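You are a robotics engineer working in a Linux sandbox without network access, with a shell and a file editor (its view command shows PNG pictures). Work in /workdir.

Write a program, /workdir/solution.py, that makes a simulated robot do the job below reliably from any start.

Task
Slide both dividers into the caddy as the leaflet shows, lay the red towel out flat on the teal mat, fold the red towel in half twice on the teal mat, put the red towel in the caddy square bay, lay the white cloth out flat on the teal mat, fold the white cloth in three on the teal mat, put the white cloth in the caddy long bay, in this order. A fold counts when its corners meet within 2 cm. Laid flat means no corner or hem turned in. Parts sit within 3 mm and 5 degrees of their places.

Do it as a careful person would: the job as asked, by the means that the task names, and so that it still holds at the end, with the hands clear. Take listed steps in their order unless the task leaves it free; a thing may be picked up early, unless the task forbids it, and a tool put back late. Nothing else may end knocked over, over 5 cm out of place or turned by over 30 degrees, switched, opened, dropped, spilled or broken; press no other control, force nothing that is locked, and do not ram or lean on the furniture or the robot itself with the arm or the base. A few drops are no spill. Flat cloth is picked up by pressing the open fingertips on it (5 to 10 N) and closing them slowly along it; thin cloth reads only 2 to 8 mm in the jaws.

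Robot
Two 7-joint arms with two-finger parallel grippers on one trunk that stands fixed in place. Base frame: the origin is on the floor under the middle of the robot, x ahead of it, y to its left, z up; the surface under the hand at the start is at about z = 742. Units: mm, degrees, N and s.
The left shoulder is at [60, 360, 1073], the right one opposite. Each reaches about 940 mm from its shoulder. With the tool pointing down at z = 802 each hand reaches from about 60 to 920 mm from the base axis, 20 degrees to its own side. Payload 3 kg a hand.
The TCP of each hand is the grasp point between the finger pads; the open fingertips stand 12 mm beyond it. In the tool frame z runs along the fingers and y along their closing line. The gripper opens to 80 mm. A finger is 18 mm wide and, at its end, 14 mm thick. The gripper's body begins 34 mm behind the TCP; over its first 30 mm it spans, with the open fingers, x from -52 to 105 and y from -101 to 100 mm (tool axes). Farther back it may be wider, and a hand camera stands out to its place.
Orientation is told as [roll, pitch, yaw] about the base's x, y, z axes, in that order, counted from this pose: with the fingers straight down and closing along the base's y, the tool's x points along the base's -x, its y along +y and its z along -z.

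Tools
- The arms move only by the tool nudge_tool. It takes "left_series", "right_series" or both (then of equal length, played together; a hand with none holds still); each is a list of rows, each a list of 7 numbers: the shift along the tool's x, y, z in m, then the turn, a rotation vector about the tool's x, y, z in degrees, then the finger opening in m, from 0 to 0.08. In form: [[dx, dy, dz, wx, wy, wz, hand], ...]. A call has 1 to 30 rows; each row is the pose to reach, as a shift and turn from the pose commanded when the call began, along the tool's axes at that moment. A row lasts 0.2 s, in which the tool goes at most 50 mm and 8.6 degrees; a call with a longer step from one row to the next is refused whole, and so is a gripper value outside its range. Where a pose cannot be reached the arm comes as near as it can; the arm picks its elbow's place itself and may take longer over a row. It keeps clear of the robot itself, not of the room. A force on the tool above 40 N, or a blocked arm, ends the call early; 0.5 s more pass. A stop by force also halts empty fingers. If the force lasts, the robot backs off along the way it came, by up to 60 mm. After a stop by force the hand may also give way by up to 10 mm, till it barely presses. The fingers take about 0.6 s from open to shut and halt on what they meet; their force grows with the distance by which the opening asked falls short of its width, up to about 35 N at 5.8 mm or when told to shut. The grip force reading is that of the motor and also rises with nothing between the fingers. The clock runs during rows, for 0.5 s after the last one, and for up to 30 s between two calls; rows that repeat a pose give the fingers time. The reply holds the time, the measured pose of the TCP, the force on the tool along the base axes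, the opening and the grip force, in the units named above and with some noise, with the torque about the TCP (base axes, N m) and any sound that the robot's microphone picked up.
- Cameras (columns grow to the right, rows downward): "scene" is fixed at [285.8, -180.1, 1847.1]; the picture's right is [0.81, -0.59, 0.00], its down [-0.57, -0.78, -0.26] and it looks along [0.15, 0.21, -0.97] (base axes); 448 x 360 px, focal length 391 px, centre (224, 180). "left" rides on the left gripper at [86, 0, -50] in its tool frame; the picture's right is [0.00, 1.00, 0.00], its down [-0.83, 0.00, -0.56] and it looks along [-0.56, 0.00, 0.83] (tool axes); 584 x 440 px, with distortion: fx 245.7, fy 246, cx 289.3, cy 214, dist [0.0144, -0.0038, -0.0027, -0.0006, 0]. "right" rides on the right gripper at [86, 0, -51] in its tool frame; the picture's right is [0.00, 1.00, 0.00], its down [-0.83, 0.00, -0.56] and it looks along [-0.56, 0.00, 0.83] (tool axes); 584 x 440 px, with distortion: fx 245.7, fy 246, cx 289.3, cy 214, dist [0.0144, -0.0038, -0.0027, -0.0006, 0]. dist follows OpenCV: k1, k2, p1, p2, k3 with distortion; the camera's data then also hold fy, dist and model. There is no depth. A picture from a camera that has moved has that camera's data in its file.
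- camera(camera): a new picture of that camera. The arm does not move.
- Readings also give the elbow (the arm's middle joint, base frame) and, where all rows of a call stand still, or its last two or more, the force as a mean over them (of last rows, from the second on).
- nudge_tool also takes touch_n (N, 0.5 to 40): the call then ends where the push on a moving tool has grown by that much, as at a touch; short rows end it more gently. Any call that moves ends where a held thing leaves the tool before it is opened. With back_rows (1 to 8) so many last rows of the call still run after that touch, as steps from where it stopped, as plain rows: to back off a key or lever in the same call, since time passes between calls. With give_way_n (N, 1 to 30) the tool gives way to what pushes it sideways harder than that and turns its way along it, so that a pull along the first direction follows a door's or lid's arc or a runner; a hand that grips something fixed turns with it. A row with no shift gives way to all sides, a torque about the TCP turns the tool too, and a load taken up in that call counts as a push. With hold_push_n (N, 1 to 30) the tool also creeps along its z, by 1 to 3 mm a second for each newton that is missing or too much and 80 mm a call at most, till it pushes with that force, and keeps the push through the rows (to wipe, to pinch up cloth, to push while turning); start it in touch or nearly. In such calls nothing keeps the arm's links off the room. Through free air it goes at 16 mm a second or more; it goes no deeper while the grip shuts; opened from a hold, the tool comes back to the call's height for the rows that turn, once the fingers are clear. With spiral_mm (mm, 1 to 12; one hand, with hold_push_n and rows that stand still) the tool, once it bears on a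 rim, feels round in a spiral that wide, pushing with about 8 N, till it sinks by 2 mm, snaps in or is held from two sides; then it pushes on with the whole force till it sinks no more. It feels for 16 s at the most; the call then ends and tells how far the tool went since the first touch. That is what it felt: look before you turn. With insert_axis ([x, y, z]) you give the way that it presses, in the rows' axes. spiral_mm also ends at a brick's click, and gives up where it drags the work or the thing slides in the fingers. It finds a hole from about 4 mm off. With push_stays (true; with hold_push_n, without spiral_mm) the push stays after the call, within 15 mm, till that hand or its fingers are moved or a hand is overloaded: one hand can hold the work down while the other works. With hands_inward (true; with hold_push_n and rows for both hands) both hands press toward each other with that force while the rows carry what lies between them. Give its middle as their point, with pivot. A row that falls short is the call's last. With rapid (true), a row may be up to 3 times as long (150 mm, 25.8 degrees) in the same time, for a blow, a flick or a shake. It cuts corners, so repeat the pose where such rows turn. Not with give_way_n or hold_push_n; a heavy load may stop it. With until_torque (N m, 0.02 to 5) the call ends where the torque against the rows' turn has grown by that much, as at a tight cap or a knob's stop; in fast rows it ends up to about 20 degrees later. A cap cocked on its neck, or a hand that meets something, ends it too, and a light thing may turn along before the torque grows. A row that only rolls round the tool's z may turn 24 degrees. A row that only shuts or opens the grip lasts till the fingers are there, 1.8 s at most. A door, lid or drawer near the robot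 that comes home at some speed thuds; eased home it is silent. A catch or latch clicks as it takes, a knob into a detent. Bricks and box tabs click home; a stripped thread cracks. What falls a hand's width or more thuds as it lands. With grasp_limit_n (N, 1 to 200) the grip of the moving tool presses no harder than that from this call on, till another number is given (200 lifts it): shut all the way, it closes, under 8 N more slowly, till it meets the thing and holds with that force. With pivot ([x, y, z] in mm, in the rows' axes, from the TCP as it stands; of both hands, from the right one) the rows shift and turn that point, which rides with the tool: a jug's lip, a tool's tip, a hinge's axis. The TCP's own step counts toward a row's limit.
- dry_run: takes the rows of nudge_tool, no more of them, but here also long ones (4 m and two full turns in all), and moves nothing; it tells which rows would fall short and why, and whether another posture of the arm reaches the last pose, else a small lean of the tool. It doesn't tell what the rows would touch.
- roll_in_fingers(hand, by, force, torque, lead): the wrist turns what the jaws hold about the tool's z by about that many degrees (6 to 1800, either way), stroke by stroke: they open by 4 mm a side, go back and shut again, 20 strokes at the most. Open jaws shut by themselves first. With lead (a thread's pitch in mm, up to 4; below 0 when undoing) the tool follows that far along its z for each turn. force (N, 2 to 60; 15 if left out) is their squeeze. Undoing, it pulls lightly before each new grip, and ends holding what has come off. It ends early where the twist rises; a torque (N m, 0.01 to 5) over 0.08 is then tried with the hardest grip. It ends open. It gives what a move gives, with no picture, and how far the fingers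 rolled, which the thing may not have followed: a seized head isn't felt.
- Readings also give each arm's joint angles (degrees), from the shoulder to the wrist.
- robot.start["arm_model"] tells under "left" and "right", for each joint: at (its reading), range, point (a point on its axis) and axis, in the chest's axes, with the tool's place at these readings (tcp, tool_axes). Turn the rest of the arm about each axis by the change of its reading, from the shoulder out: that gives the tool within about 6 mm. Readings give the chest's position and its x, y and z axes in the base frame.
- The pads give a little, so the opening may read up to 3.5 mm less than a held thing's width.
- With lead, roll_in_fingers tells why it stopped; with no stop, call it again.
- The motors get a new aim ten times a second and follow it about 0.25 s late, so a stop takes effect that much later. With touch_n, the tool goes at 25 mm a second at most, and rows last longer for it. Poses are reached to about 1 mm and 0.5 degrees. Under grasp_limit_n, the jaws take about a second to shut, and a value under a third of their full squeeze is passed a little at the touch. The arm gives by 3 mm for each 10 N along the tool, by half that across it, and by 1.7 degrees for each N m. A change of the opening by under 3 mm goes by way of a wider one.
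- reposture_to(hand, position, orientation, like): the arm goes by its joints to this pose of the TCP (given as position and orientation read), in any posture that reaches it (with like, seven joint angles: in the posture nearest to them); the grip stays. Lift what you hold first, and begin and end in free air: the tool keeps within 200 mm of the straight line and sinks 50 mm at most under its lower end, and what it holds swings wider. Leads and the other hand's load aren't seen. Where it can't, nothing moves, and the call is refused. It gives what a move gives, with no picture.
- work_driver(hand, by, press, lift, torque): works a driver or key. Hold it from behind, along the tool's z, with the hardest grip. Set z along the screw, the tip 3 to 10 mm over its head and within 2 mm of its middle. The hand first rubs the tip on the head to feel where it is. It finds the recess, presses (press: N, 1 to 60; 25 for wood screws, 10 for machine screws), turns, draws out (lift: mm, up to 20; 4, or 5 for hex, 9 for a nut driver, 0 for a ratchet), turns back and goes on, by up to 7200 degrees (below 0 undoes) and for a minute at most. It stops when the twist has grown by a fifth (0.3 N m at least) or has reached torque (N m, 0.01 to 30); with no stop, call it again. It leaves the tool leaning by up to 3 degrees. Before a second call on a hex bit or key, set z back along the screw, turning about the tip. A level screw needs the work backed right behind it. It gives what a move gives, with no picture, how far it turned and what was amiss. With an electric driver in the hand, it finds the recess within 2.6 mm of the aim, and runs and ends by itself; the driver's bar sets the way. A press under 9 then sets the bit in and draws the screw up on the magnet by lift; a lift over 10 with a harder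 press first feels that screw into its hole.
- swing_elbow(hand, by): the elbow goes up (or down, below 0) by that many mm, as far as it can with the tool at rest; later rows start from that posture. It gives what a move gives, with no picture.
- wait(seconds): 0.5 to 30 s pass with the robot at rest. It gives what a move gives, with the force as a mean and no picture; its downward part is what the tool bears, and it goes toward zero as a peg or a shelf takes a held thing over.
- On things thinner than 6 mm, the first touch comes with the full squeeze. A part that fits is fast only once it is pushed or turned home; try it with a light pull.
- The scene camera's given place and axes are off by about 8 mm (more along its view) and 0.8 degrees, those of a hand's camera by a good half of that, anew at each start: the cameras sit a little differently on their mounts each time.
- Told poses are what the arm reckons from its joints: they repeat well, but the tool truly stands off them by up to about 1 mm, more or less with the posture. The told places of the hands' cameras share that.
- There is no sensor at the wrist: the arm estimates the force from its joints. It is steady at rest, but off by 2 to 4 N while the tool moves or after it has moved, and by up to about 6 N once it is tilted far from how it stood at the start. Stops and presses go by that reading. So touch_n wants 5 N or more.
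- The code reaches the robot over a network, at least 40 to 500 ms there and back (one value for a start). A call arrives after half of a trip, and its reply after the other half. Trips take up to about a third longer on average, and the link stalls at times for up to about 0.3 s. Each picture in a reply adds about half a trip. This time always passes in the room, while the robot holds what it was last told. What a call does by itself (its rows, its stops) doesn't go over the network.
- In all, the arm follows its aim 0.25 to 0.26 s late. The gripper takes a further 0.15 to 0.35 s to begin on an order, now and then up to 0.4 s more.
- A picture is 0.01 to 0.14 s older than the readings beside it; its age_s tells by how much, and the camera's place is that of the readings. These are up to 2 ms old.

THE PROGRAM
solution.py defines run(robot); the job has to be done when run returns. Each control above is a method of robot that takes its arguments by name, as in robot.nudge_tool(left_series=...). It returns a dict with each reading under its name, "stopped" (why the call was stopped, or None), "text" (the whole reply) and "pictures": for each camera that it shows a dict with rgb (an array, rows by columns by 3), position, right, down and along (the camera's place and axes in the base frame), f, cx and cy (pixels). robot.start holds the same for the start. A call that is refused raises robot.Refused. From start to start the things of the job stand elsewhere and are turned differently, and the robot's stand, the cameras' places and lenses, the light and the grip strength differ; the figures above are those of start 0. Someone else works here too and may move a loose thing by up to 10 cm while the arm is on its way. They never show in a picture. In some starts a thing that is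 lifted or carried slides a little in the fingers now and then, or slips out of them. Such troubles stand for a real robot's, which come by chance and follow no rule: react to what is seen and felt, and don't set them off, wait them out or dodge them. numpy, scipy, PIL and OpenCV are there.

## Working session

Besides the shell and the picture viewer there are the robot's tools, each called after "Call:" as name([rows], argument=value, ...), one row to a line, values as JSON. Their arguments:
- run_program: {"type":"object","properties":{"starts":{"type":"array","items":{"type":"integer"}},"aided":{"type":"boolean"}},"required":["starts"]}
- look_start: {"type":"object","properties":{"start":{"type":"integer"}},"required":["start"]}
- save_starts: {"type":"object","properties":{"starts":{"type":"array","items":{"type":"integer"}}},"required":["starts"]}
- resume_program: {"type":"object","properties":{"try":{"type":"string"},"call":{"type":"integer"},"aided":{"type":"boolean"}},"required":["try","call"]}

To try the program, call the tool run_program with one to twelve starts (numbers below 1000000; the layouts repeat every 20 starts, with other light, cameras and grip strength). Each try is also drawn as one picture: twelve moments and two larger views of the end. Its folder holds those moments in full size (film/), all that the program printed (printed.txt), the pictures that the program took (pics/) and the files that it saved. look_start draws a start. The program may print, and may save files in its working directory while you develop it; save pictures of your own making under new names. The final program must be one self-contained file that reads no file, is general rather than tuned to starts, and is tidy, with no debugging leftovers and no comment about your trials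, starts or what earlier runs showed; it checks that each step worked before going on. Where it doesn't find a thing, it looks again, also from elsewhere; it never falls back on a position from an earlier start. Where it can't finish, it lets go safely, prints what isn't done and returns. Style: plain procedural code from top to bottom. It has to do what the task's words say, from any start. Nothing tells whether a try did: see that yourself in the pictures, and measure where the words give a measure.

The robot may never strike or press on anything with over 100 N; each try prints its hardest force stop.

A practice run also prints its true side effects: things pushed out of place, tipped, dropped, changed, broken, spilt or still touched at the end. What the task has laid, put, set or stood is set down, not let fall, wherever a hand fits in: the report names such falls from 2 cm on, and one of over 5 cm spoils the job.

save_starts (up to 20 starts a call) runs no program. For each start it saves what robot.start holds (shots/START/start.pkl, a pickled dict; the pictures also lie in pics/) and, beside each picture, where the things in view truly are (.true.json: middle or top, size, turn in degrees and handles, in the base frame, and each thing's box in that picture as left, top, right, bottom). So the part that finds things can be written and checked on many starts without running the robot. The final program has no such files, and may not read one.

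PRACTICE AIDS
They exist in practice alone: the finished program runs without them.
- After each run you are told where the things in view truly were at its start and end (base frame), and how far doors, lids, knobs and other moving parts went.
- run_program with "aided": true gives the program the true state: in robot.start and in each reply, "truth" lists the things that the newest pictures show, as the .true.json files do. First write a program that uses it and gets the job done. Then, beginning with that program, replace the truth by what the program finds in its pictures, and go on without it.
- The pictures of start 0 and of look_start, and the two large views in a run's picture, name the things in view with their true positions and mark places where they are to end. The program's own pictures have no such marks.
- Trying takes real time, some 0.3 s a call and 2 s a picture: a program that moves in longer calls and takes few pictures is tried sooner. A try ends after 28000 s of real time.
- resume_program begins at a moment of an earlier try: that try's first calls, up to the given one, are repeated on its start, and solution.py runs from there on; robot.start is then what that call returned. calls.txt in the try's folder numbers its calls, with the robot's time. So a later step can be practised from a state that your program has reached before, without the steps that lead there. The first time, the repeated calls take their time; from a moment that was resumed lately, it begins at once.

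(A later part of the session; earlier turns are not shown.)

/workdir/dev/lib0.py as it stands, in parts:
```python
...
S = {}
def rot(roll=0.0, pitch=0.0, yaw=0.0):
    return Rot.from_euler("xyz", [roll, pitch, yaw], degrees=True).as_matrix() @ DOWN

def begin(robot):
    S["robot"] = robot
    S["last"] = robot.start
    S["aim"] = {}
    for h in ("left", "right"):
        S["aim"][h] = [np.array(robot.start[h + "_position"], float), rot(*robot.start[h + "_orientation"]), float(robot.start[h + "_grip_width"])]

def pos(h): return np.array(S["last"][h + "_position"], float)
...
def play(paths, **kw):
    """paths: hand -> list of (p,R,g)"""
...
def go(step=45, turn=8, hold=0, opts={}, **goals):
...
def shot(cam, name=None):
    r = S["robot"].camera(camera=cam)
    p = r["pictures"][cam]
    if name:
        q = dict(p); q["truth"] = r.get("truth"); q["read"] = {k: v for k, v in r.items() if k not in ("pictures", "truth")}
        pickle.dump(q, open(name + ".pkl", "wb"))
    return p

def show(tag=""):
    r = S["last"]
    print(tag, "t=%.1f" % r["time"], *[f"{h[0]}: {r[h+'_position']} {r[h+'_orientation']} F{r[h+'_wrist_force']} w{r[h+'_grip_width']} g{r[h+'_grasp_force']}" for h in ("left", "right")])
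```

Call:
run_program(starts=[0], aided=true)

```text
start 0: the program ran to its end; ended at 21 s after 14 calls; force stops 0; side effects: none; picture: runs/002_start0/film.png
truly, at the start (base frame, mm): long divider middle [510.0, 476.0, 769.0], turned -90.0 degrees; short divider middle [510.0, 417.0, 769.0], turned -90.0 degrees; red towel middle [449.0, 309.0, 756.0], its own corners [[382.0, 377.0, 753.0], [386.0, 242.0, 742.0], [508.0, 230.0, 749.0], [533.0, 359.0, 741.0]], 31% lying open; teal mat top [525.0, 40.0, 742.0], turned -90.0 degrees; caddy square bay top [457.0, -232.0, 744.0], turned -90.0 degrees; white cloth middle [624.0, 300.0, 755.0], its own corners [[575.0, 381.0, 741.0], [577.0, 242.0, 741.0], [705.0, 211.0, 741.0], [681.0, 391.0, 741.0]], 36% lying open; caddy long bay top [510.0, -382.0, 744.0], turned -90.0 degrees; caddy middle [510.0, -295.0, 760.0], turned -90.0 degrees; leaflet middle [883.0, -29.0, 873.0], turned -98.0 degrees
truly, at the end (base frame, mm): long divider middle [510.0, 476.0, 769.0], turned -90.0 degrees; short divider middle [510.0, 417.0, 769.0], turned -90.0 degrees; red towel middle [449.0, 309.0, 756.0], its own corners [[382.0, 377.0, 753.0], [386.0, 242.0, 742.0], [508.0, 230.0, 749.0], [533.0, 359.0, 741.0]], 31% lying open; teal mat top [525.0, 40.0, 742.0], turned -90.0 degrees; caddy square bay top [457.0, -232.0, 744.0], turned -90.0 degrees; white cloth middle [624.0, 300.0, 755.0], its own corners [[575.0, 381.0, 741.0], [577.0, 242.0, 741.0], [705.0, 211.0, 741.0], [681.0, 391.0, 741.0]], 36% lying open; caddy middle [510.0, -295.0, 760.0], turned -90.0 degrees; leaflet middle [883.0, -29.0, 873.0], turned -98.0 degrees; stock carton middle [915.0, 500.0, 795.0], turned -94.0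 degrees
e': [449.0, 309.0, 756.0], 'corners': [[533.0, 359.0, 741.0], [382.0, 377.0, 753.0], [386.0, 242.0, 742.0], [508.0, 230.0, 749.0]], 'top_z': 790.0, 'own_corners': [[382.0, 377.0, 753.0], [386.0, 242.0, 742.0], [508.0, 230.0, 749.0], [533.0, 359.0, 741.0]], 'lies_open': 0.31}, {'name': 'teal mat', 'top': [525.0, 40.0, 742.0], 'size': [320.0, 340.0], 'yaw': -90.0}, {'name': 'caddy square bay', 'top': [457.0, -232.0, 744.0], 'size': [170.0, 191.0], 'yaw': -90.0}, {'name': 'white cloth', 'centre': [624.0, 300.0, 755.0], 'corners': [[681.0, 391.0, 741.0], [575.0, 381.0, 741.0], [546.0, 240.0, 746.0], [705.0, 211.0, 741.0]], 'top_z': 792.0, 'own_corners': [[575.0, 381.0, 741.0], [577.0, 242.0, 741.0], [705.0, 211.0, 741.0], [681.0, 391.0, 741.0]], 'lies_open': 0.36}, {'name': 'caddy', 'centre': [510.0, -295.0, 760.0], 'size': [304.0, 304.0, 40.0], 'yaw': -90.0, 'tilt': 0, 'foot_top_z': [740.0, 780.0]}, {'name': 'leaflet', 'centre': [883.0, -29.0, 873.0], 'size': [420.0, 193.0, 265.0], 'yaw': -98.0, 'tilt': 0, 'foot_top_z': [740.0, 1005.0]}, {'name': 'stock carton', 'centre': [915.0, 500.0, 795.0], 'size': [190.0, 140.0, 110.0], 'yaw': -94.0, 'tilt': 0, 'foot_top_z': [740.0, 850.0]}], 'pictures': {'scene': {'position': array([ 285.8, -180.1, 1847.1]), 'right': array([ 0.8099, -0.5866,  0.    ]), 'down': array([-0.5669, -0.7826, -0.2572]), 'along': array([ 0.1509,  0.2083, -0.9664]), 'f': 391.0, 'cx': 224.0, 'cy': 180.0, 'age_s': 0.127, 'rgb': array([[[ 95,  87,  75],
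        [114, 108,  97],
        [115, 109,  98],
        ...,
        [198, 197, 188],
        [197, 196, 187],
        [196, 195, 186]],

       [[100,  93,  82],
        [118, 112, 102],
        [114, 109,  98],
        ...,
        [198, 197, 188],
        [197, 196, 187],
        [197, 195, 187]],

       [[ 96,  91,  83],
        [122, 118, 109],
        [116, 110, 100],
        ...,
        [198, 197, 188],
        [197, 195, 187],
        [197, 196, 187]],

       ...,

       [[ 36,  35,  33],
        [ 36,  35,  33],
        [ 40,  38,  36],
        ...,
        [ 80,  72,  57],
        [ 82,  73,  59],
        [ 83,  74,  60]],

       [[ 38,  38,  36],
        [ 39,  37,  35],
        [ 38,  36,  33],
        ...,
        [ 79,  70,  56],
        [ 83,  74,  59],
        [ 82,  74,  59]],

       [[ 46,  45,  43],
        [ 50,  48,  45],
        [ 50,  46,  42],
        ...,
        [ 79,  70,  56],
        [ 83,  74,  60],
        [ 82,  73,  58]]], shape=(360, 448, 3), dtype=uint8)}}}
```

```bash
cd /workdir; ls -R runs/002_start0 | head -70; head -c 6000 runs/002_start0/printed.txt; cat runs/002_start0/calls.txt; ls
```

```text
runs/002_start0:
a1.pkl
a2.pkl
a3.pkl
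a4.pkl
a5.pkl
a6.pkl
a7.pkl
a8.pkl
a9.pkl
calls.txt
film
film.png
pics
printed.txt
solution.py

runs/002_start0/film:
00_0s.png
01_0s.png
02_4s.png
03_4s.png
04_12s.png
05_12s.png
06_19s.png
07_19s.png
08_21s.png
09_21s.png
10_21s.png
11_21s.png

runs/002_start0/pics:
000_left.json
000_left.png
000_right.json
000_right.png
000_scene.json
000_scene.png
002_left.json
002_left.png
003_right.json
003_right.png
004_scene.json
004_scene.png
006_left.json
006_left.png
007_right.json
007_right.png
010_left.json
010_left.png
011_right.json
011_right.png
014_left.json
014_left.png
015_right.json
015_right.png
016_scene.json
016_scene.png
time: 2.7
left_position: [509.4, 400.3, 1000.1]
left_orientation: [-0.2, 33.8, -0.1]
left_wrist_force: [-1.3, -2.6, 0.5]
left_moment: [0.3, -0.06, -0.14]
left_grip_width: 80.0
left_grasp_force: 0.1
left_joint angles: [-6.4, 8.9, 2.3, 115.9, -2.4, 88.9, -3.2]
left_elbow: [190.0, 370.9, 1372.0]
right_position: [479.6, -295.1, 1000.1]
right_orientation: [0.2, 34.0, 0.2]
right_wrist_force: [0.0, 2.8, -0.9]
right_moment: [0.01, 0.38, 0.14]
right_grip_width: 80.0
right_grasp_force: 0.1
right_joint angles: [13.3, 4.7, -6.5, 121.6, 4.4, 87.6, 5.0]
right_elbow: [167.0, -343.9, 1381.2]
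left joints allow a turn about the tool's z of: [200.0, -120.0]
right joints allow a turn about the tool's z of: [110.0, -210.0]
chest position: [0.2, 0.0, 1072.9]
chest axes: [[1.0, 0.0, 0.0], [0.0, 1.0, 0.0], [0.0, 0.0, 1.0]]
dict_keys(['stopped', 'text', 'time', 'left_position', 'left_orientation', 'left_wrist_force', 'left_moment', 'left_grip_width', 'left_grasp_force', 'left_joint angles', 'left_elbow', 'right_position', 'right_orientation', 'right_wrist_force', 'right_moment', 'right_grip_width', 'right_grasp_force', 'right_joint angles', 'right_elbow', "left joints allow a turn about the tool's z of", "right joints allow a turn about the tool's z of", 'chest position', 'chest axes', 'truth', 'pictures']) dict_keys([])
2.360046863555908
 t=7.6 l: [469.9, 379.6, 879.6] [-0.1, 0.0, 0.1] F[0.2, -0.6, -0.6] w80.0 g0.0 r: [618.9, -30.1, 960.0] [0.2, -19.9, 0.2] F[-0.6, 0.8, 1.6] w80.0 g0.1
 t=12.2 l: [510.4, 440.0, 879.6] [0.3, 0.1, 90.3] F[0.1, -1.8, -0.1] w80.0 g0.1 r: [599.5, -329.5, 849.8] [0.0, 0.0, 0.0] F[0.7, 0.5, 0.3] w80.0 g0.0
 t=19.0 l: [510.3, 469.7, 849.6] [0.1, 0.0, -90.1] F[-0.3, -1.1, 0.5] w80.0 g0.0 r: [570.1, -219.9, 850.5] [-0.2, 0.2, 90.0] F[0.4, 0.4, 0.2] w80.0 g0.0
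time: 19.0
left_position: [510.3, 469.7, 849.6]
left_orientation: [0.1, 0.0, -90.1]
left_wrist_force: [-0.3, -1.1, 0.5]
left_moment: [0.23, 0.08, -0.03]
left_grip_width: 80.0
left_grasp_force: 0.0
left_joint angles: [-25.7, 10.5, 11.3, 144.6, -4.8, 25.1, -100.3]
left_elbow: [191.0, 405.0, 1368.9]
right_position: [570.1, -219.9, 850.5]
right_orientation: [-0.2, 0.2, 90.0]
right_wrist_force: [0.4, 0.4, 0.2]
right_moment: [0.07, 0.16, -0.16]
right_grip_width: 80.0
right_grasp_force: 0.0
right_joint angles: [-2.8, 19.0, 17.3, 131.6, -11.4, 30.6, -66.5]
right_elbow: [238.0, -344.0, 1346.0]
left joints allow a turn about the tool's z of: [150.0, -230.0]
right joints allow a turn about the tool's z of: [230.0, -170.0]
chest position: [0.2, -0.1, 1072.9]
chest axes: [[1.0, 0.0, 0.0], [0.0, 1.0, 0.0001], [0.0, -0.0001, 1.0]]
28.39533758163452
{'stopped': None, 'text': 'taken', 'taken': '', 'truth': [{'name': 'long divider', 'centre': [510.0, 476.0, 769.0], 'size': [11.0, 294.0, 50.0], 'yaw': -90.0, 'tilt': 0, 'foot_top_z': [744.0, 794.0]}, {'name': 'short divider', 'centre': [510.0, 417.0, 769.0], 'size': [4.0, 168.0, 50.0], 'yaw': -90.0, 'tilt': 0, 'foot_top_z': [744.0, 794.0]}, {'name': 'red towel', 'centre': [449.0, 309.0, 756.0], 'corners': [[533.0, 359.0, 741.0], [382.0, 377.0, 753.0], [386.0, 242.0, 742.0], [508.0, 230.0, 749.0]], 'top_z': 790.0, 'own_corners': [[382.0, 377.0, 753.0], [386.0, 242.0, 742.0], [508.0, 230.0, 749.0], [533.0, 359.0, 741.0]], 'lies_open': 0.31}, {'name': 'teal mat', 'top': [525.0, 40.0, 742.0], 'size': [320.0, 340.0], 'yaw': -90.0}, {'name': 'caddy square bay', 'top': [457.0, -232.0, 744.0], 'size': [170.0, 191.0], 'yaw': -90.0}, {'name': 'white cloth', 'centre': [624.0, 300.0, 755.0], 'corners': [[681.0, 391.0, 741.0], [575.0, 381.0, 741.0], [546.0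, 240.0, 746.0], [705.0, 211.0, 741.0]], 'top_z': 792.0, 'own_corners': [[575.0, 381.0, 741.0], [577.0, 242.0, 741.0], [705.0, 211.0, 741.0], [681.0, 391.0, 741.0]], 'lies_open': 0.36}, {'name': 'caddy', 'centre': [510.0, -295.0, 760.0], 'size': [304.0, 304.0, 40.0], 'yaw': -90.0, 'tilt': 0, 'foot_top_z': [740.0, 780.0]}, {'name': 'leaflet', 'centre': [883.0, -29.0, 873.0], 'size': [420.0, 193.0, 265.0], 'yaw': -98.0, 'tilt': 0, 'foot_top_z': [740.0, 1005.0]}, {'name': 'stock carton', 'centre': [915.0, 500.0, 795.0], 'size': [190.0, 140.0, 110.0], 'yaw': -94.0, 'tilt': 0, 'foot_top_z': [740.0, 850.0]}], 'pictures': {'scene': {'position': array([ 285.8, -180.1, 1847.1]), 'right': array([ 0.8099, -0.5866,  0.    ]), 'down': array([-0.5669, -0.7826, -0.2572]), 'along': array([ 0.1509,  0.2083, -0.9664]), 'f': 391.0, 'cx': 224.0, 'cy': 180.0, 'age_s': 0.127, 'rgb': array([[[ 95,  87,  75],
        [114, 108,  97],
        [115, 109,  98],
        ...,
        [198, 197, 188],
        [197, 196, 187],
        [196, 195, 186]],

       [[100,  93,  82],
        [118, 112, 102],
        [114, 109,  98],
        ...,
        [198, 197, 188],
        [197, 196, 187],
        [197, 195, 187]],

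       [[ 96,  91,  83],
        [122, 118, 109],
        [116, 110, 100],
        ...,
        [198, 197, 188],
        [197, 195, 187],
        [197, 196, 187]],

       ...,

       [[ 36,  35,  33],
        [ 36,  35,  33],
        [ 40,  38,  36],
        ...,
        [ 80,  72,  57],
        [ 82,  73,  59],
        [ 83,  74,  60]],

       [[ 38,  38,  36],
        [ 39,  37,  35],
        [ 38,  36,  33],
        ...,
        [ 79,  70,  56],
        [ 83,  74,  59],
        [ 82,  74,  59]],

       [[ 46,  45,  43],
        [ 50,  48,  45],
        [ 50,  46,  42],
        ...,
        [ 79,  70,  56],
        [ 83,  74,  60],
        [ 82,  73,  58]]], shape=(360, 448, 3), dtype=uint8)}}}
1 2.7 s nudge_tool
2 3.1 s camera
3 3.8 s camera
4 4.4 s camera
5 7.6 s nudge_tool
6 8.1 s camera
7 8.7 s camera
8 12.2 s nudge_tool
9 12.6 s camera
10 13.1 s camera
11 19.0 s nudge_tool
12 19.4 s camera
13 20.1 s camera
14 20.7 s camera
dev
pics
runs
shots
solution.py
start0
v
```

```bash
cd /workdir; cat > dev/mont.py <<'EOF'
import sys,cv2,numpy as np,pickle
# usage: mont.py out cols scale files...
out,cols,sc=sys.argv[1],int(sys.argv[2]),float(sys.argv[3])
ims=[]
for f in sys.argv[4:]:
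    im=pickle.load(open(f,'rb'))['rgb'][:,:,::-1].copy() if f.endswith('.pkl') else cv2.imread(f)
    im=cv2.resize(im,None,fx=sc,fy=sc,interpolation=cv2.INTER_CUBIC if sc>1 else cv2.INTER_AREA)
    cv2.putText(im,'/'.join(f.split('/')[-3:]).replace('pics/','').replace('runs/','')[-34:],(3,14),0,0.5,(0,255,0),1)
    ims.append(im)
H=max(i.shape[0] for i in ims);W=max(i.shape[1] for i in ims)
ims=[cv2.copyMakeBorder(i,0,H-i.shape[0],0,W-i.shape[1],0) for i in ims]
while len(ims)%cols: ims.append(np.zeros_like(ims[0]))
cv2.imwrite(out,np.vstack([np.hstack(ims[j:j+cols]) for j in range(0,len(ims),cols)]))
EOF
R=runs/002_start0; python3 dev/mont.py v/m.png 2 1.6 $R/a1.pkl $R/a2.pkl $R/a4.pkl $R/a5.pkl;  python3 dev/mont.py v/m2.png 2 1.6 $R/a6.pkl $R/a7.pkl $R/a8.pkl $R/a9.pkl
```

```text
(no output)
```

View /workdir/v/m.png

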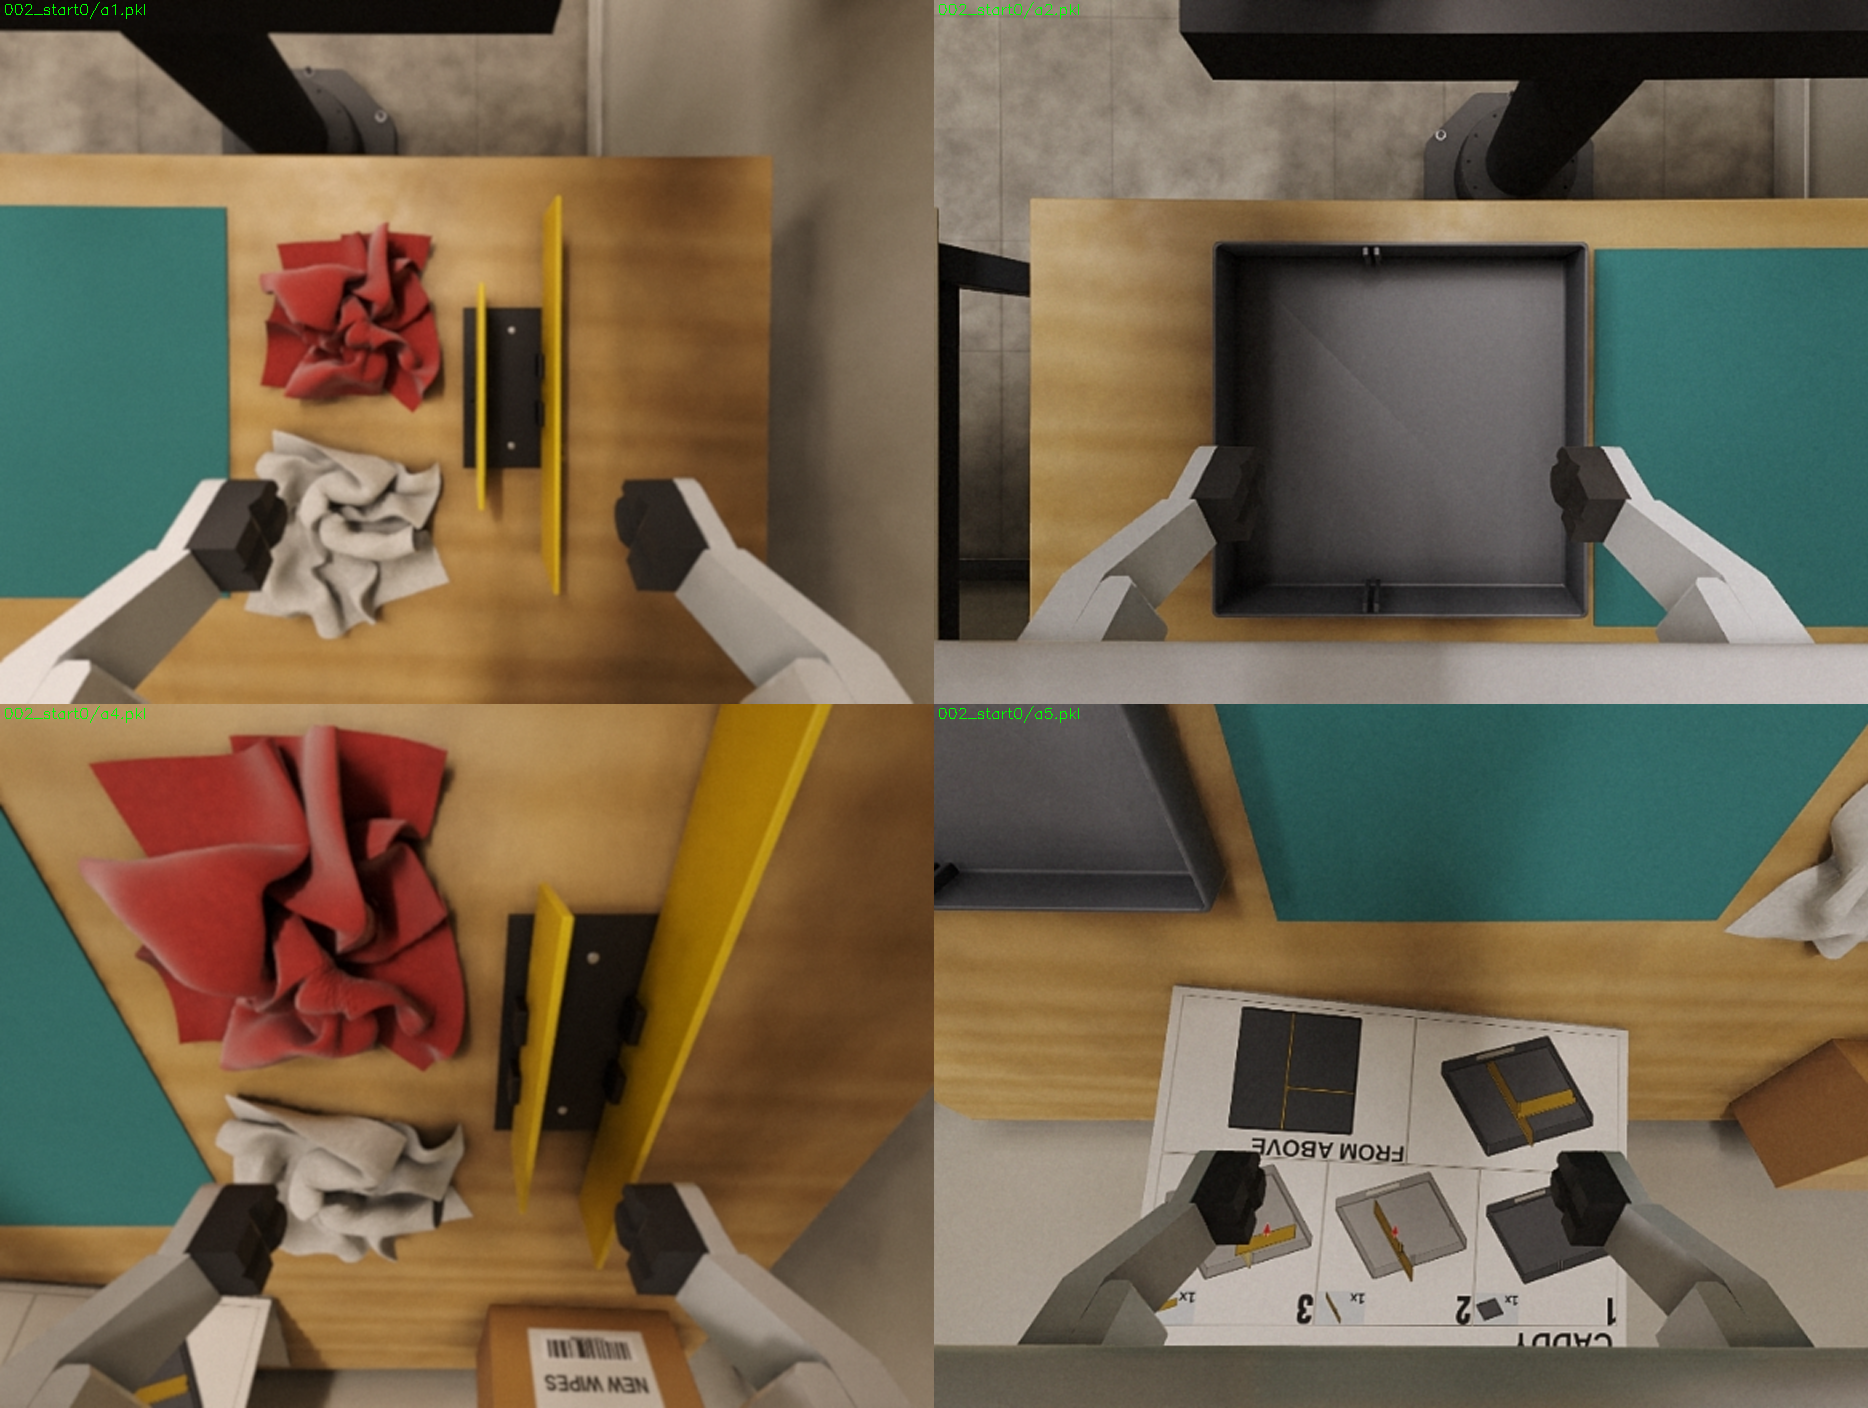

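View /workdir/v/m2.png

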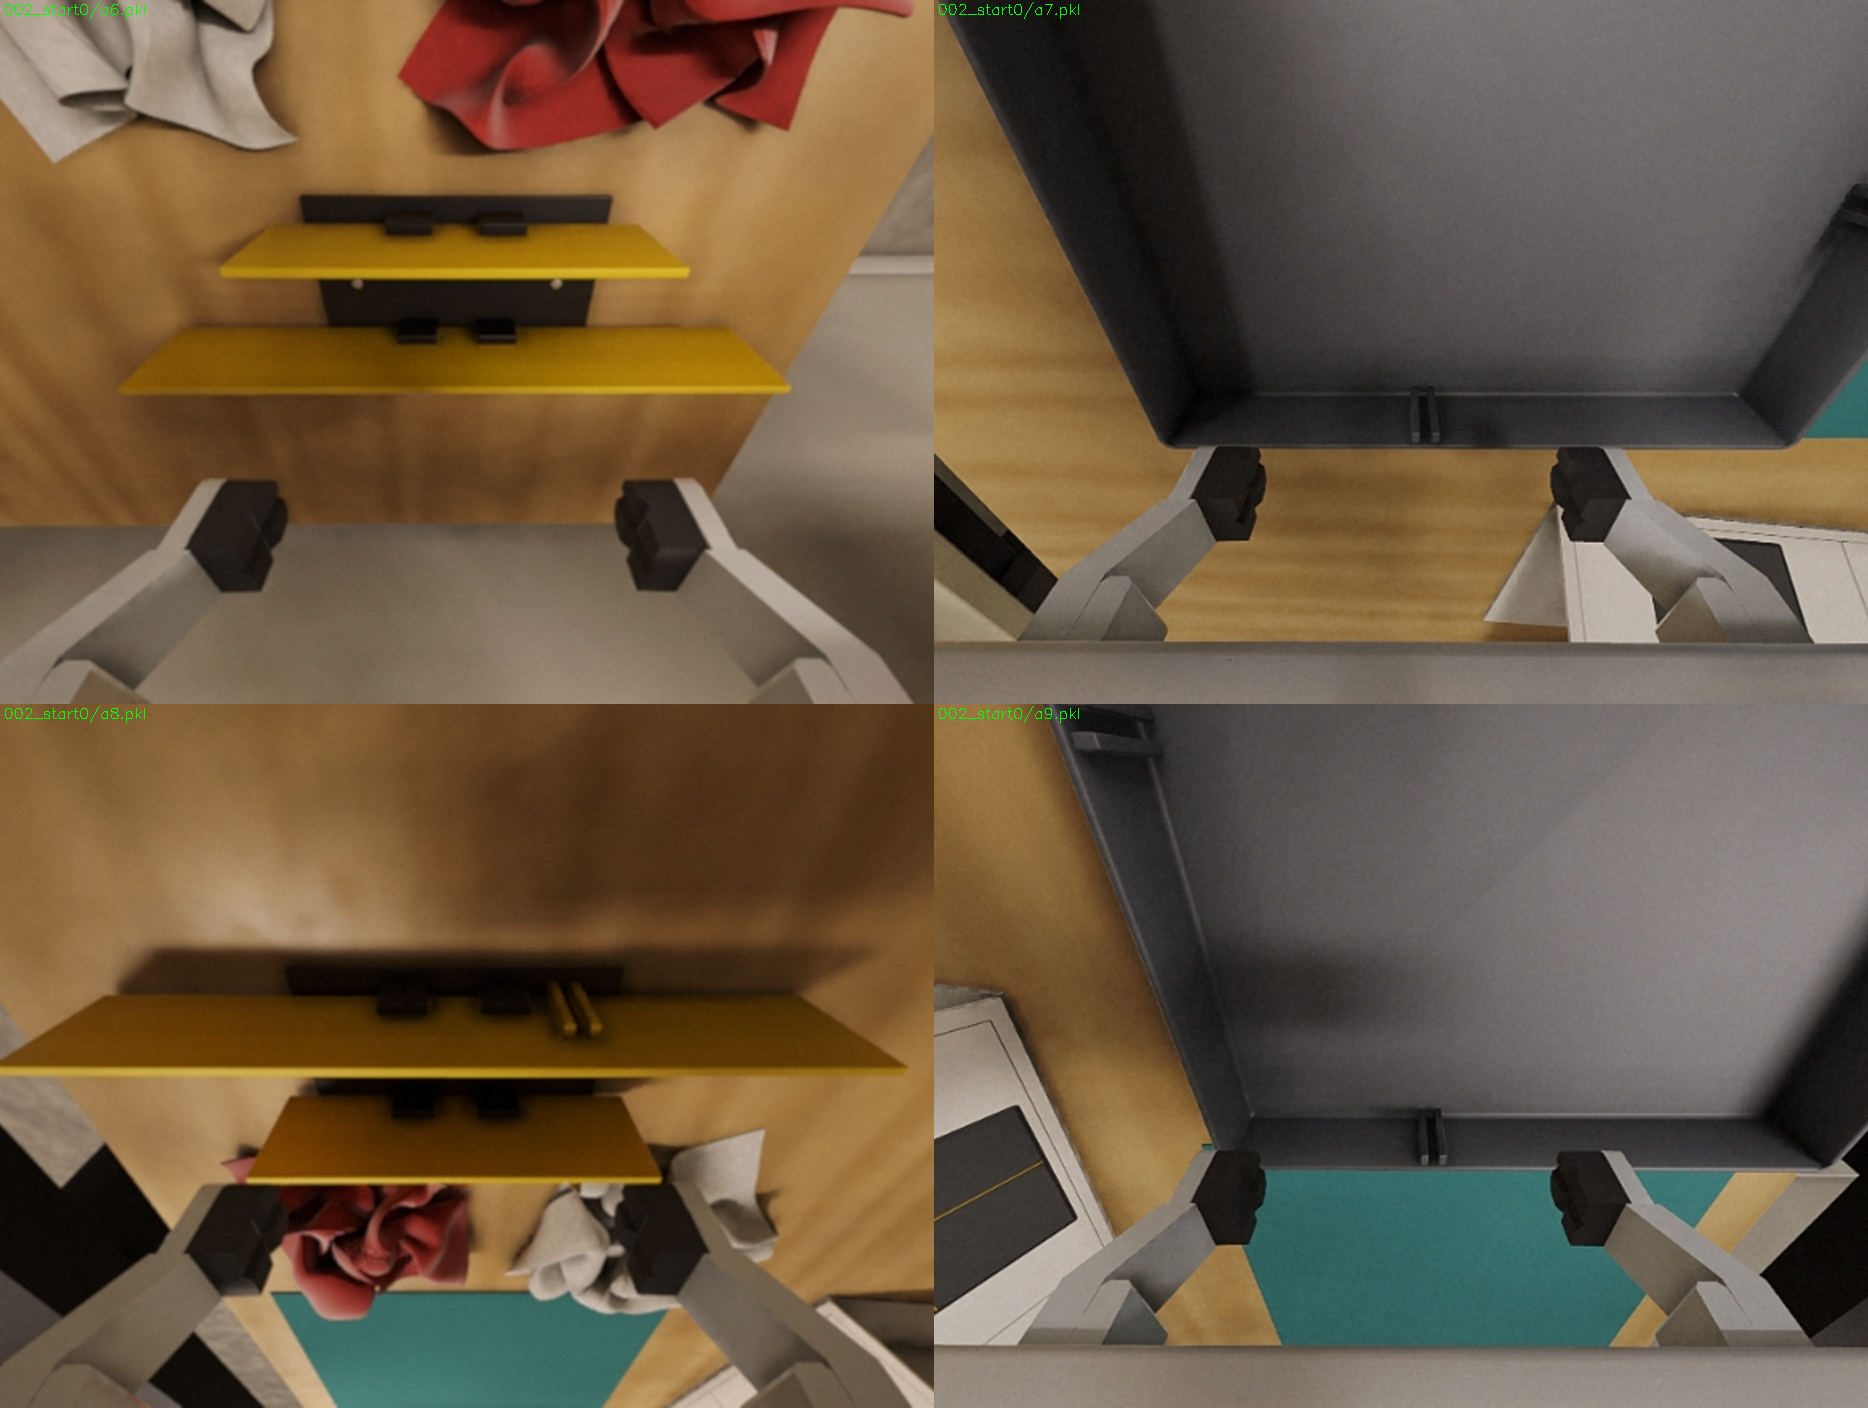

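```bash
cd /workdir/dev && cat >> lib0.py <<'EOF'

def truth(name, cam="scene"):
    r = S["robot"].camera(camera=cam)
    for t in r["truth"]:
        if t["name"] == name: return t

def tshow(name, tag=""):
    for t in S["last"].get("truth") or []:
        if t["name"] == name:
            print(tag, name, "own", [[int(v) for v in c] for c in t["own_corners"]], "open", t["lies_open"], "top", t["top_z"], {k:v for k,v in t.items() if k not in ("name","own_corners","lies_open","top_z","corners")})
            return t

def pinch(hands, n=8, push=7, z=742):
    """hands: h -> (xy, yaw, opening)"""
    go(**{h: ([*xy, z + 60], rot(0, 0, yaw), w) for h, (xy, yaw, w) in hands.items()})
    go(step=15, **{h: ([*xy, z + 15],) for h, (xy, yaw, w) in hands.items()})
    show("down")
    r = play({h: [tuple(S["aim"][h])] * 6 for h in hands}, hold_push_n=push)
    show("pressed"); print(r["text"][-300:])
    for h in hands: S["aim"][h][0] = pos(h)
    r = play({h: [(S["aim"][h][0], S["aim"][h][1], w * (1 - k / n)) for k in list(range(1, n + 1)) + [n, n]] for h, (xy, yaw, w) in hands.items()}, hold_push_n=push)
    show("shut")
    for h in hands: S["aim"][h][0] = pos(h)
EOF
cat > e2.py <<'EOF'
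def run(robot):
    begin(robot)
    t=time.time()
    go(left=([400,258,900],rot(0,0,-45),40), right=([450,-60,900],rot(0,-30,90)))
    print(time.time()-t)
    pinch({'left':([400,256],-45,40)}, z=740)
    print(time.time()-t)
    shot('left','b1'); shot('right','b2')
    go(step=20,left=([420,240,850],))
    show(); tshow('red towel'); print(time.time()-t)
    shot('left','b3'); shot('right','b4')
    go(step=20,left=([450,200,1130],), right=([450,-100,1000],rot(0,-45,90)))
    show(); tshow('red towel'); print(time.time()-t)
    shot('left','b5'); shot('right','b6'); shot('scene','b7')
    robot.wait(seconds=2); print(time.time()-t)
EOF
cat lib0.py e2.py > ../solution.py
```

```text
(no output)
```

Call:
run_program(starts=[11], aided=true)

```text
start 11: the program ran to its end; ended at 28 s after 15 calls; force stops 0; side effects: wipe towel is still touched; picture: runs/003_start11/film.png
truly, at the start (base frame, mm): long divider middle [510.0, 476.0, 769.0], turned -90.0 degrees; short divider middle [510.0, 417.0, 769.0], turned -90.0 degrees; red towel middle [449.0, 310.0, 756.0], its own corners [[382.0, 377.0, 753.0], [386.0, 243.0, 742.0], [508.0, 230.0, 749.0], [533.0, 359.0, 741.0]], 31% lying open; teal mat top [525.0, 40.0, 742.0], turned -90.0 degrees; caddy square bay top [458.0, -232.0, 744.0], turned -90.0 degrees; white cloth middle [624.0, 300.0, 755.0], its own corners [[575.0, 381.0, 741.0], [577.0, 242.0, 741.0], [705.0, 212.0, 741.0], [681.0, 391.0, 741.0]], 36% lying open; caddy long bay top [510.0, -382.0, 744.0], turned -90.0 degrees; caddy middle [510.0, -295.0, 760.0], turned -90.0 degrees
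truly, at the end (base frame, mm): long divider middle [510.0, 476.0, 769.0], turned -90.0 degrees; short divider middle [510.0, 417.0, 769.0], turned -90.0 degrees; red towel middle [458.0, 193.0, 978.0], its own corners [[443.0, 267.0, 867.0], [456.0, 169.0, 1045.0], [408.0, 132.0, 995.0], [501.0, 203.0, 828.0]], 17% lying open; teal mat top [525.0, 40.0, 742.0], turned -90.0 degrees; caddy square bay top [458.0, -232.0, 744.0], turned -90.0 degrees; white cloth middle [624.0, 300.0, 755.0], its own corners [[575.0, 381.0, 741.0], [576.0, 242.0, 741.0], [705.0, 212.0, 741.0], [681.0, 391.0, 741.0]], 36% lying open; caddy long bay top [510.0, -382.0, 744.0], turned -90.0 degrees; caddy middle [510.0, -295.0, 760.0], turned -90.0 degrees; leaflet middle [816.0, -131.0, 873.0], turned -101.0 degrees
2.23049259185791
down t=5.9 l: [400.5, 255.6, 755.7] [0.2, 0.0, -44.9] F[-2.7, 1.6, 12.0] w39.9 g0.0 r: [449.8, -59.8, 900.3] [-0.2, -30.0, 90.1] F[1.5, 0.5, 0.5] w79.9 g0.1
pressed t=7.9 l: [400.4, 255.7, 755.8] [0.3, -0.2, -44.9] F[-0.2, 0.2, 6.8] w39.9 g0.0 r: [449.8, -59.9, 900.3] [-0.2, -30.0, 90.1] F[1.2, 0.6, 0.4] w79.9 g0.0
ht_grasp_force: 0.0
right_joint angles: [47.8, 5.2, -11.8, 143.4, 65.0, 27.6, -111.9]
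right_elbow: [146.1, -290.1, 1380.2]
left joints allow a turn about the tool's z of: [230.0, -200.0]
chest position: [0.0, -0.1, 1072.8]
chest axes: [[1.0, 0.0, 0.0001], [0.0, 1.0, 0.0001], [-0.0001, -0.0001, 1.0]]
shut t=16.5 l: [400.3, 256.0, 756.0] [0.1, -0.4, -44.8] F[-1.6, 0.9, 7.0] w4.3 g3.7 r: [449.8, -59.9, 900.3] [-0.2, -30.0, 90.1] F[1.2, 2.0, 0.3] w79.9 g0.1
34.25619554519653
 t=19.3 l: [419.1, 239.9, 847.8] [0.0, 0.1, -44.9] F[0.4, 0.4, -0.8] w2.0 g33.0 r: [449.9, -59.8, 900.2] [-0.1, -30.0, 90.1] F[0.7, 1.8, 0.3] w79.9 g0.1
 red towel own [[378, 381, 749], [425, 208, 766], [540, 239, 754], [541, 356, 741]] open 0.43 top 848.0 {'centre': [450.0, 290.0, 764.0]}
44.520681619644165
 t=24.0 l: [449.6, 199.6, 1128.2] [-0.1, 0.1, -44.9] F[-0.6, 0.4, -0.2] w2.0 g32.3 r: [449.9, -100.2, 1000.5] [0.1, -45.2, 90.0] F[0.7, 1.6, -0.9] w79.9 g0.0
 red towel own [[421, 263, 867], [467, 177, 1043], [402, 125, 999], [510, 209, 831]] open 0.17 top 1128.0 {'centre': [459.0, 191.0, 979.0]}
57.59326672554016
68.23512983322144
```

```bash
cd /workdir; R=runs/003_start11; python3 dev/mont.py v/m.png 3 1 $R/b?.pkl; cat $R/calls.txt
```

```text
1 3.1 s nudge_tool
2 4.5 s nudge_tool
3 5.9 s nudge_tool
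4 7.9 s nudge_tool
5 16.5 s nudge_tool
6 16.8 s camera
7 17.3 s camera
8 19.3 s nudge_tool
9 19.6 s camera
10 20.1 s camera
11 24.0 s nudge_tool
12 24.4 s camera
13 24.8 s camera
14 25.3 s camera
15 28.3 s wait
```

View /workdir/v/m.png

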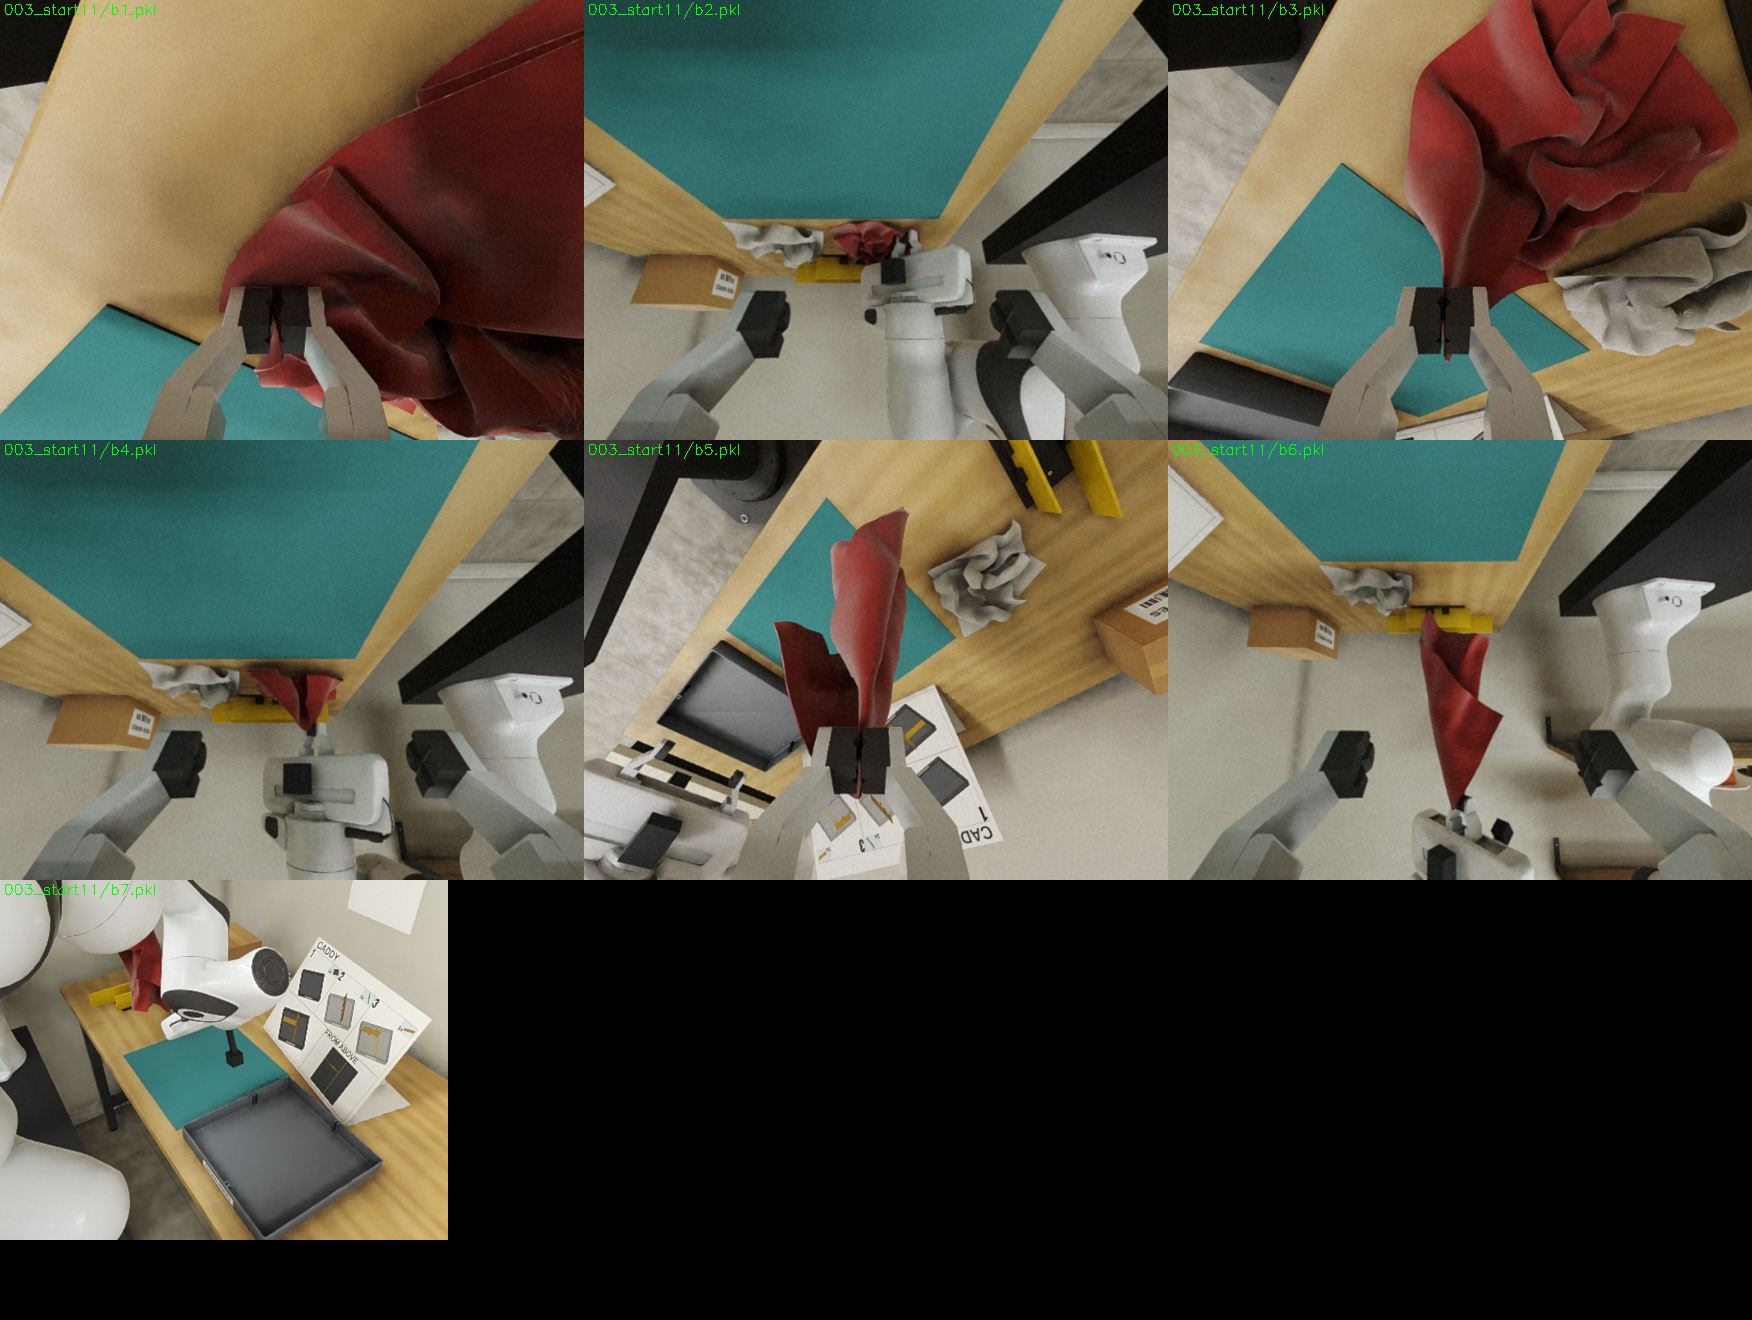

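```bash
cd /workdir/dev && cat > e3.py <<'EOF'
def things(cam='scene'):
    T={}
    for t in S['robot'].camera(camera=cam)['truth']: T[t['name']]=t
    return T
def brief(tag):
    print(tag, [(t['name'][:5], t.get('centre'), t.get('yaw'), t.get('tilt')) for t in S['last'].get('truth',[]) if t['name'] in ('long divider','short divider','caddy')])
def run(robot):
    begin(robot)
    t=time.time()
    go(left=([450,472.5,900],rot(0,0,0),30), right=([690,-319,815],rot(0,34,0)))
    shot('right','c1'); shot('left','c2'); brief('a')
    go(step=25,left=([450,472.5,788],), right=([600,-147,815],rot(0,34,0)))
    shot('right','c3'); brief('b')
    go(left=(None,None,0),right=([480,-300,950],),hold=3); show('grip')
    go(step=15,left=([450,472.5,860],), right=([480,-560,900],rot(0,0,90))); show('lift')
    go(left=([450,-319,860],)); show('over'); print(S['last']['left_joint angles'])
    shot('right','c4'); shot('left','c5'); brief('c')
    go(step=15,left=([450,-319,830],))
    shot('right','c6'); brief('d')
    go(step=5,left=([450,-319,787],),opts=dict(touch_n=10)); show('in')
    shot('right','c7'); brief('e')
    go(left=(None,None,30),hold=3)
    go(left=([450,-319,880],))
    go(left=([510,417,880],))
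    go(step=25,left=([510,417,788],))
    go(left=(None,None,0),hold=4); show('grip')
    go(step=15,left=([510,417,860],)); show('lift')
    go(left=([555,-232,860],rot(0,0,-90))); show('over'); print(S['last']['left_joint angles'])
    go(step=15,left=([555,-232,830],))
    shot('right','c8'); shot('left','c9'); brief('f')
    go(step=5,left=([555,-232,787],),opts=dict(touch_n=10)); show('in')
    go(left=(None,None,30),hold=3)
    go(left=([555,-232,900],))
    go(left=([450,200,1000],rot(0,0,0),80))
    shot('right','c10'); brief('g')
    print(time.time()-t)
EOF
cat lib0.py e3.py > ../solution.py
```

```text
(no output)
```

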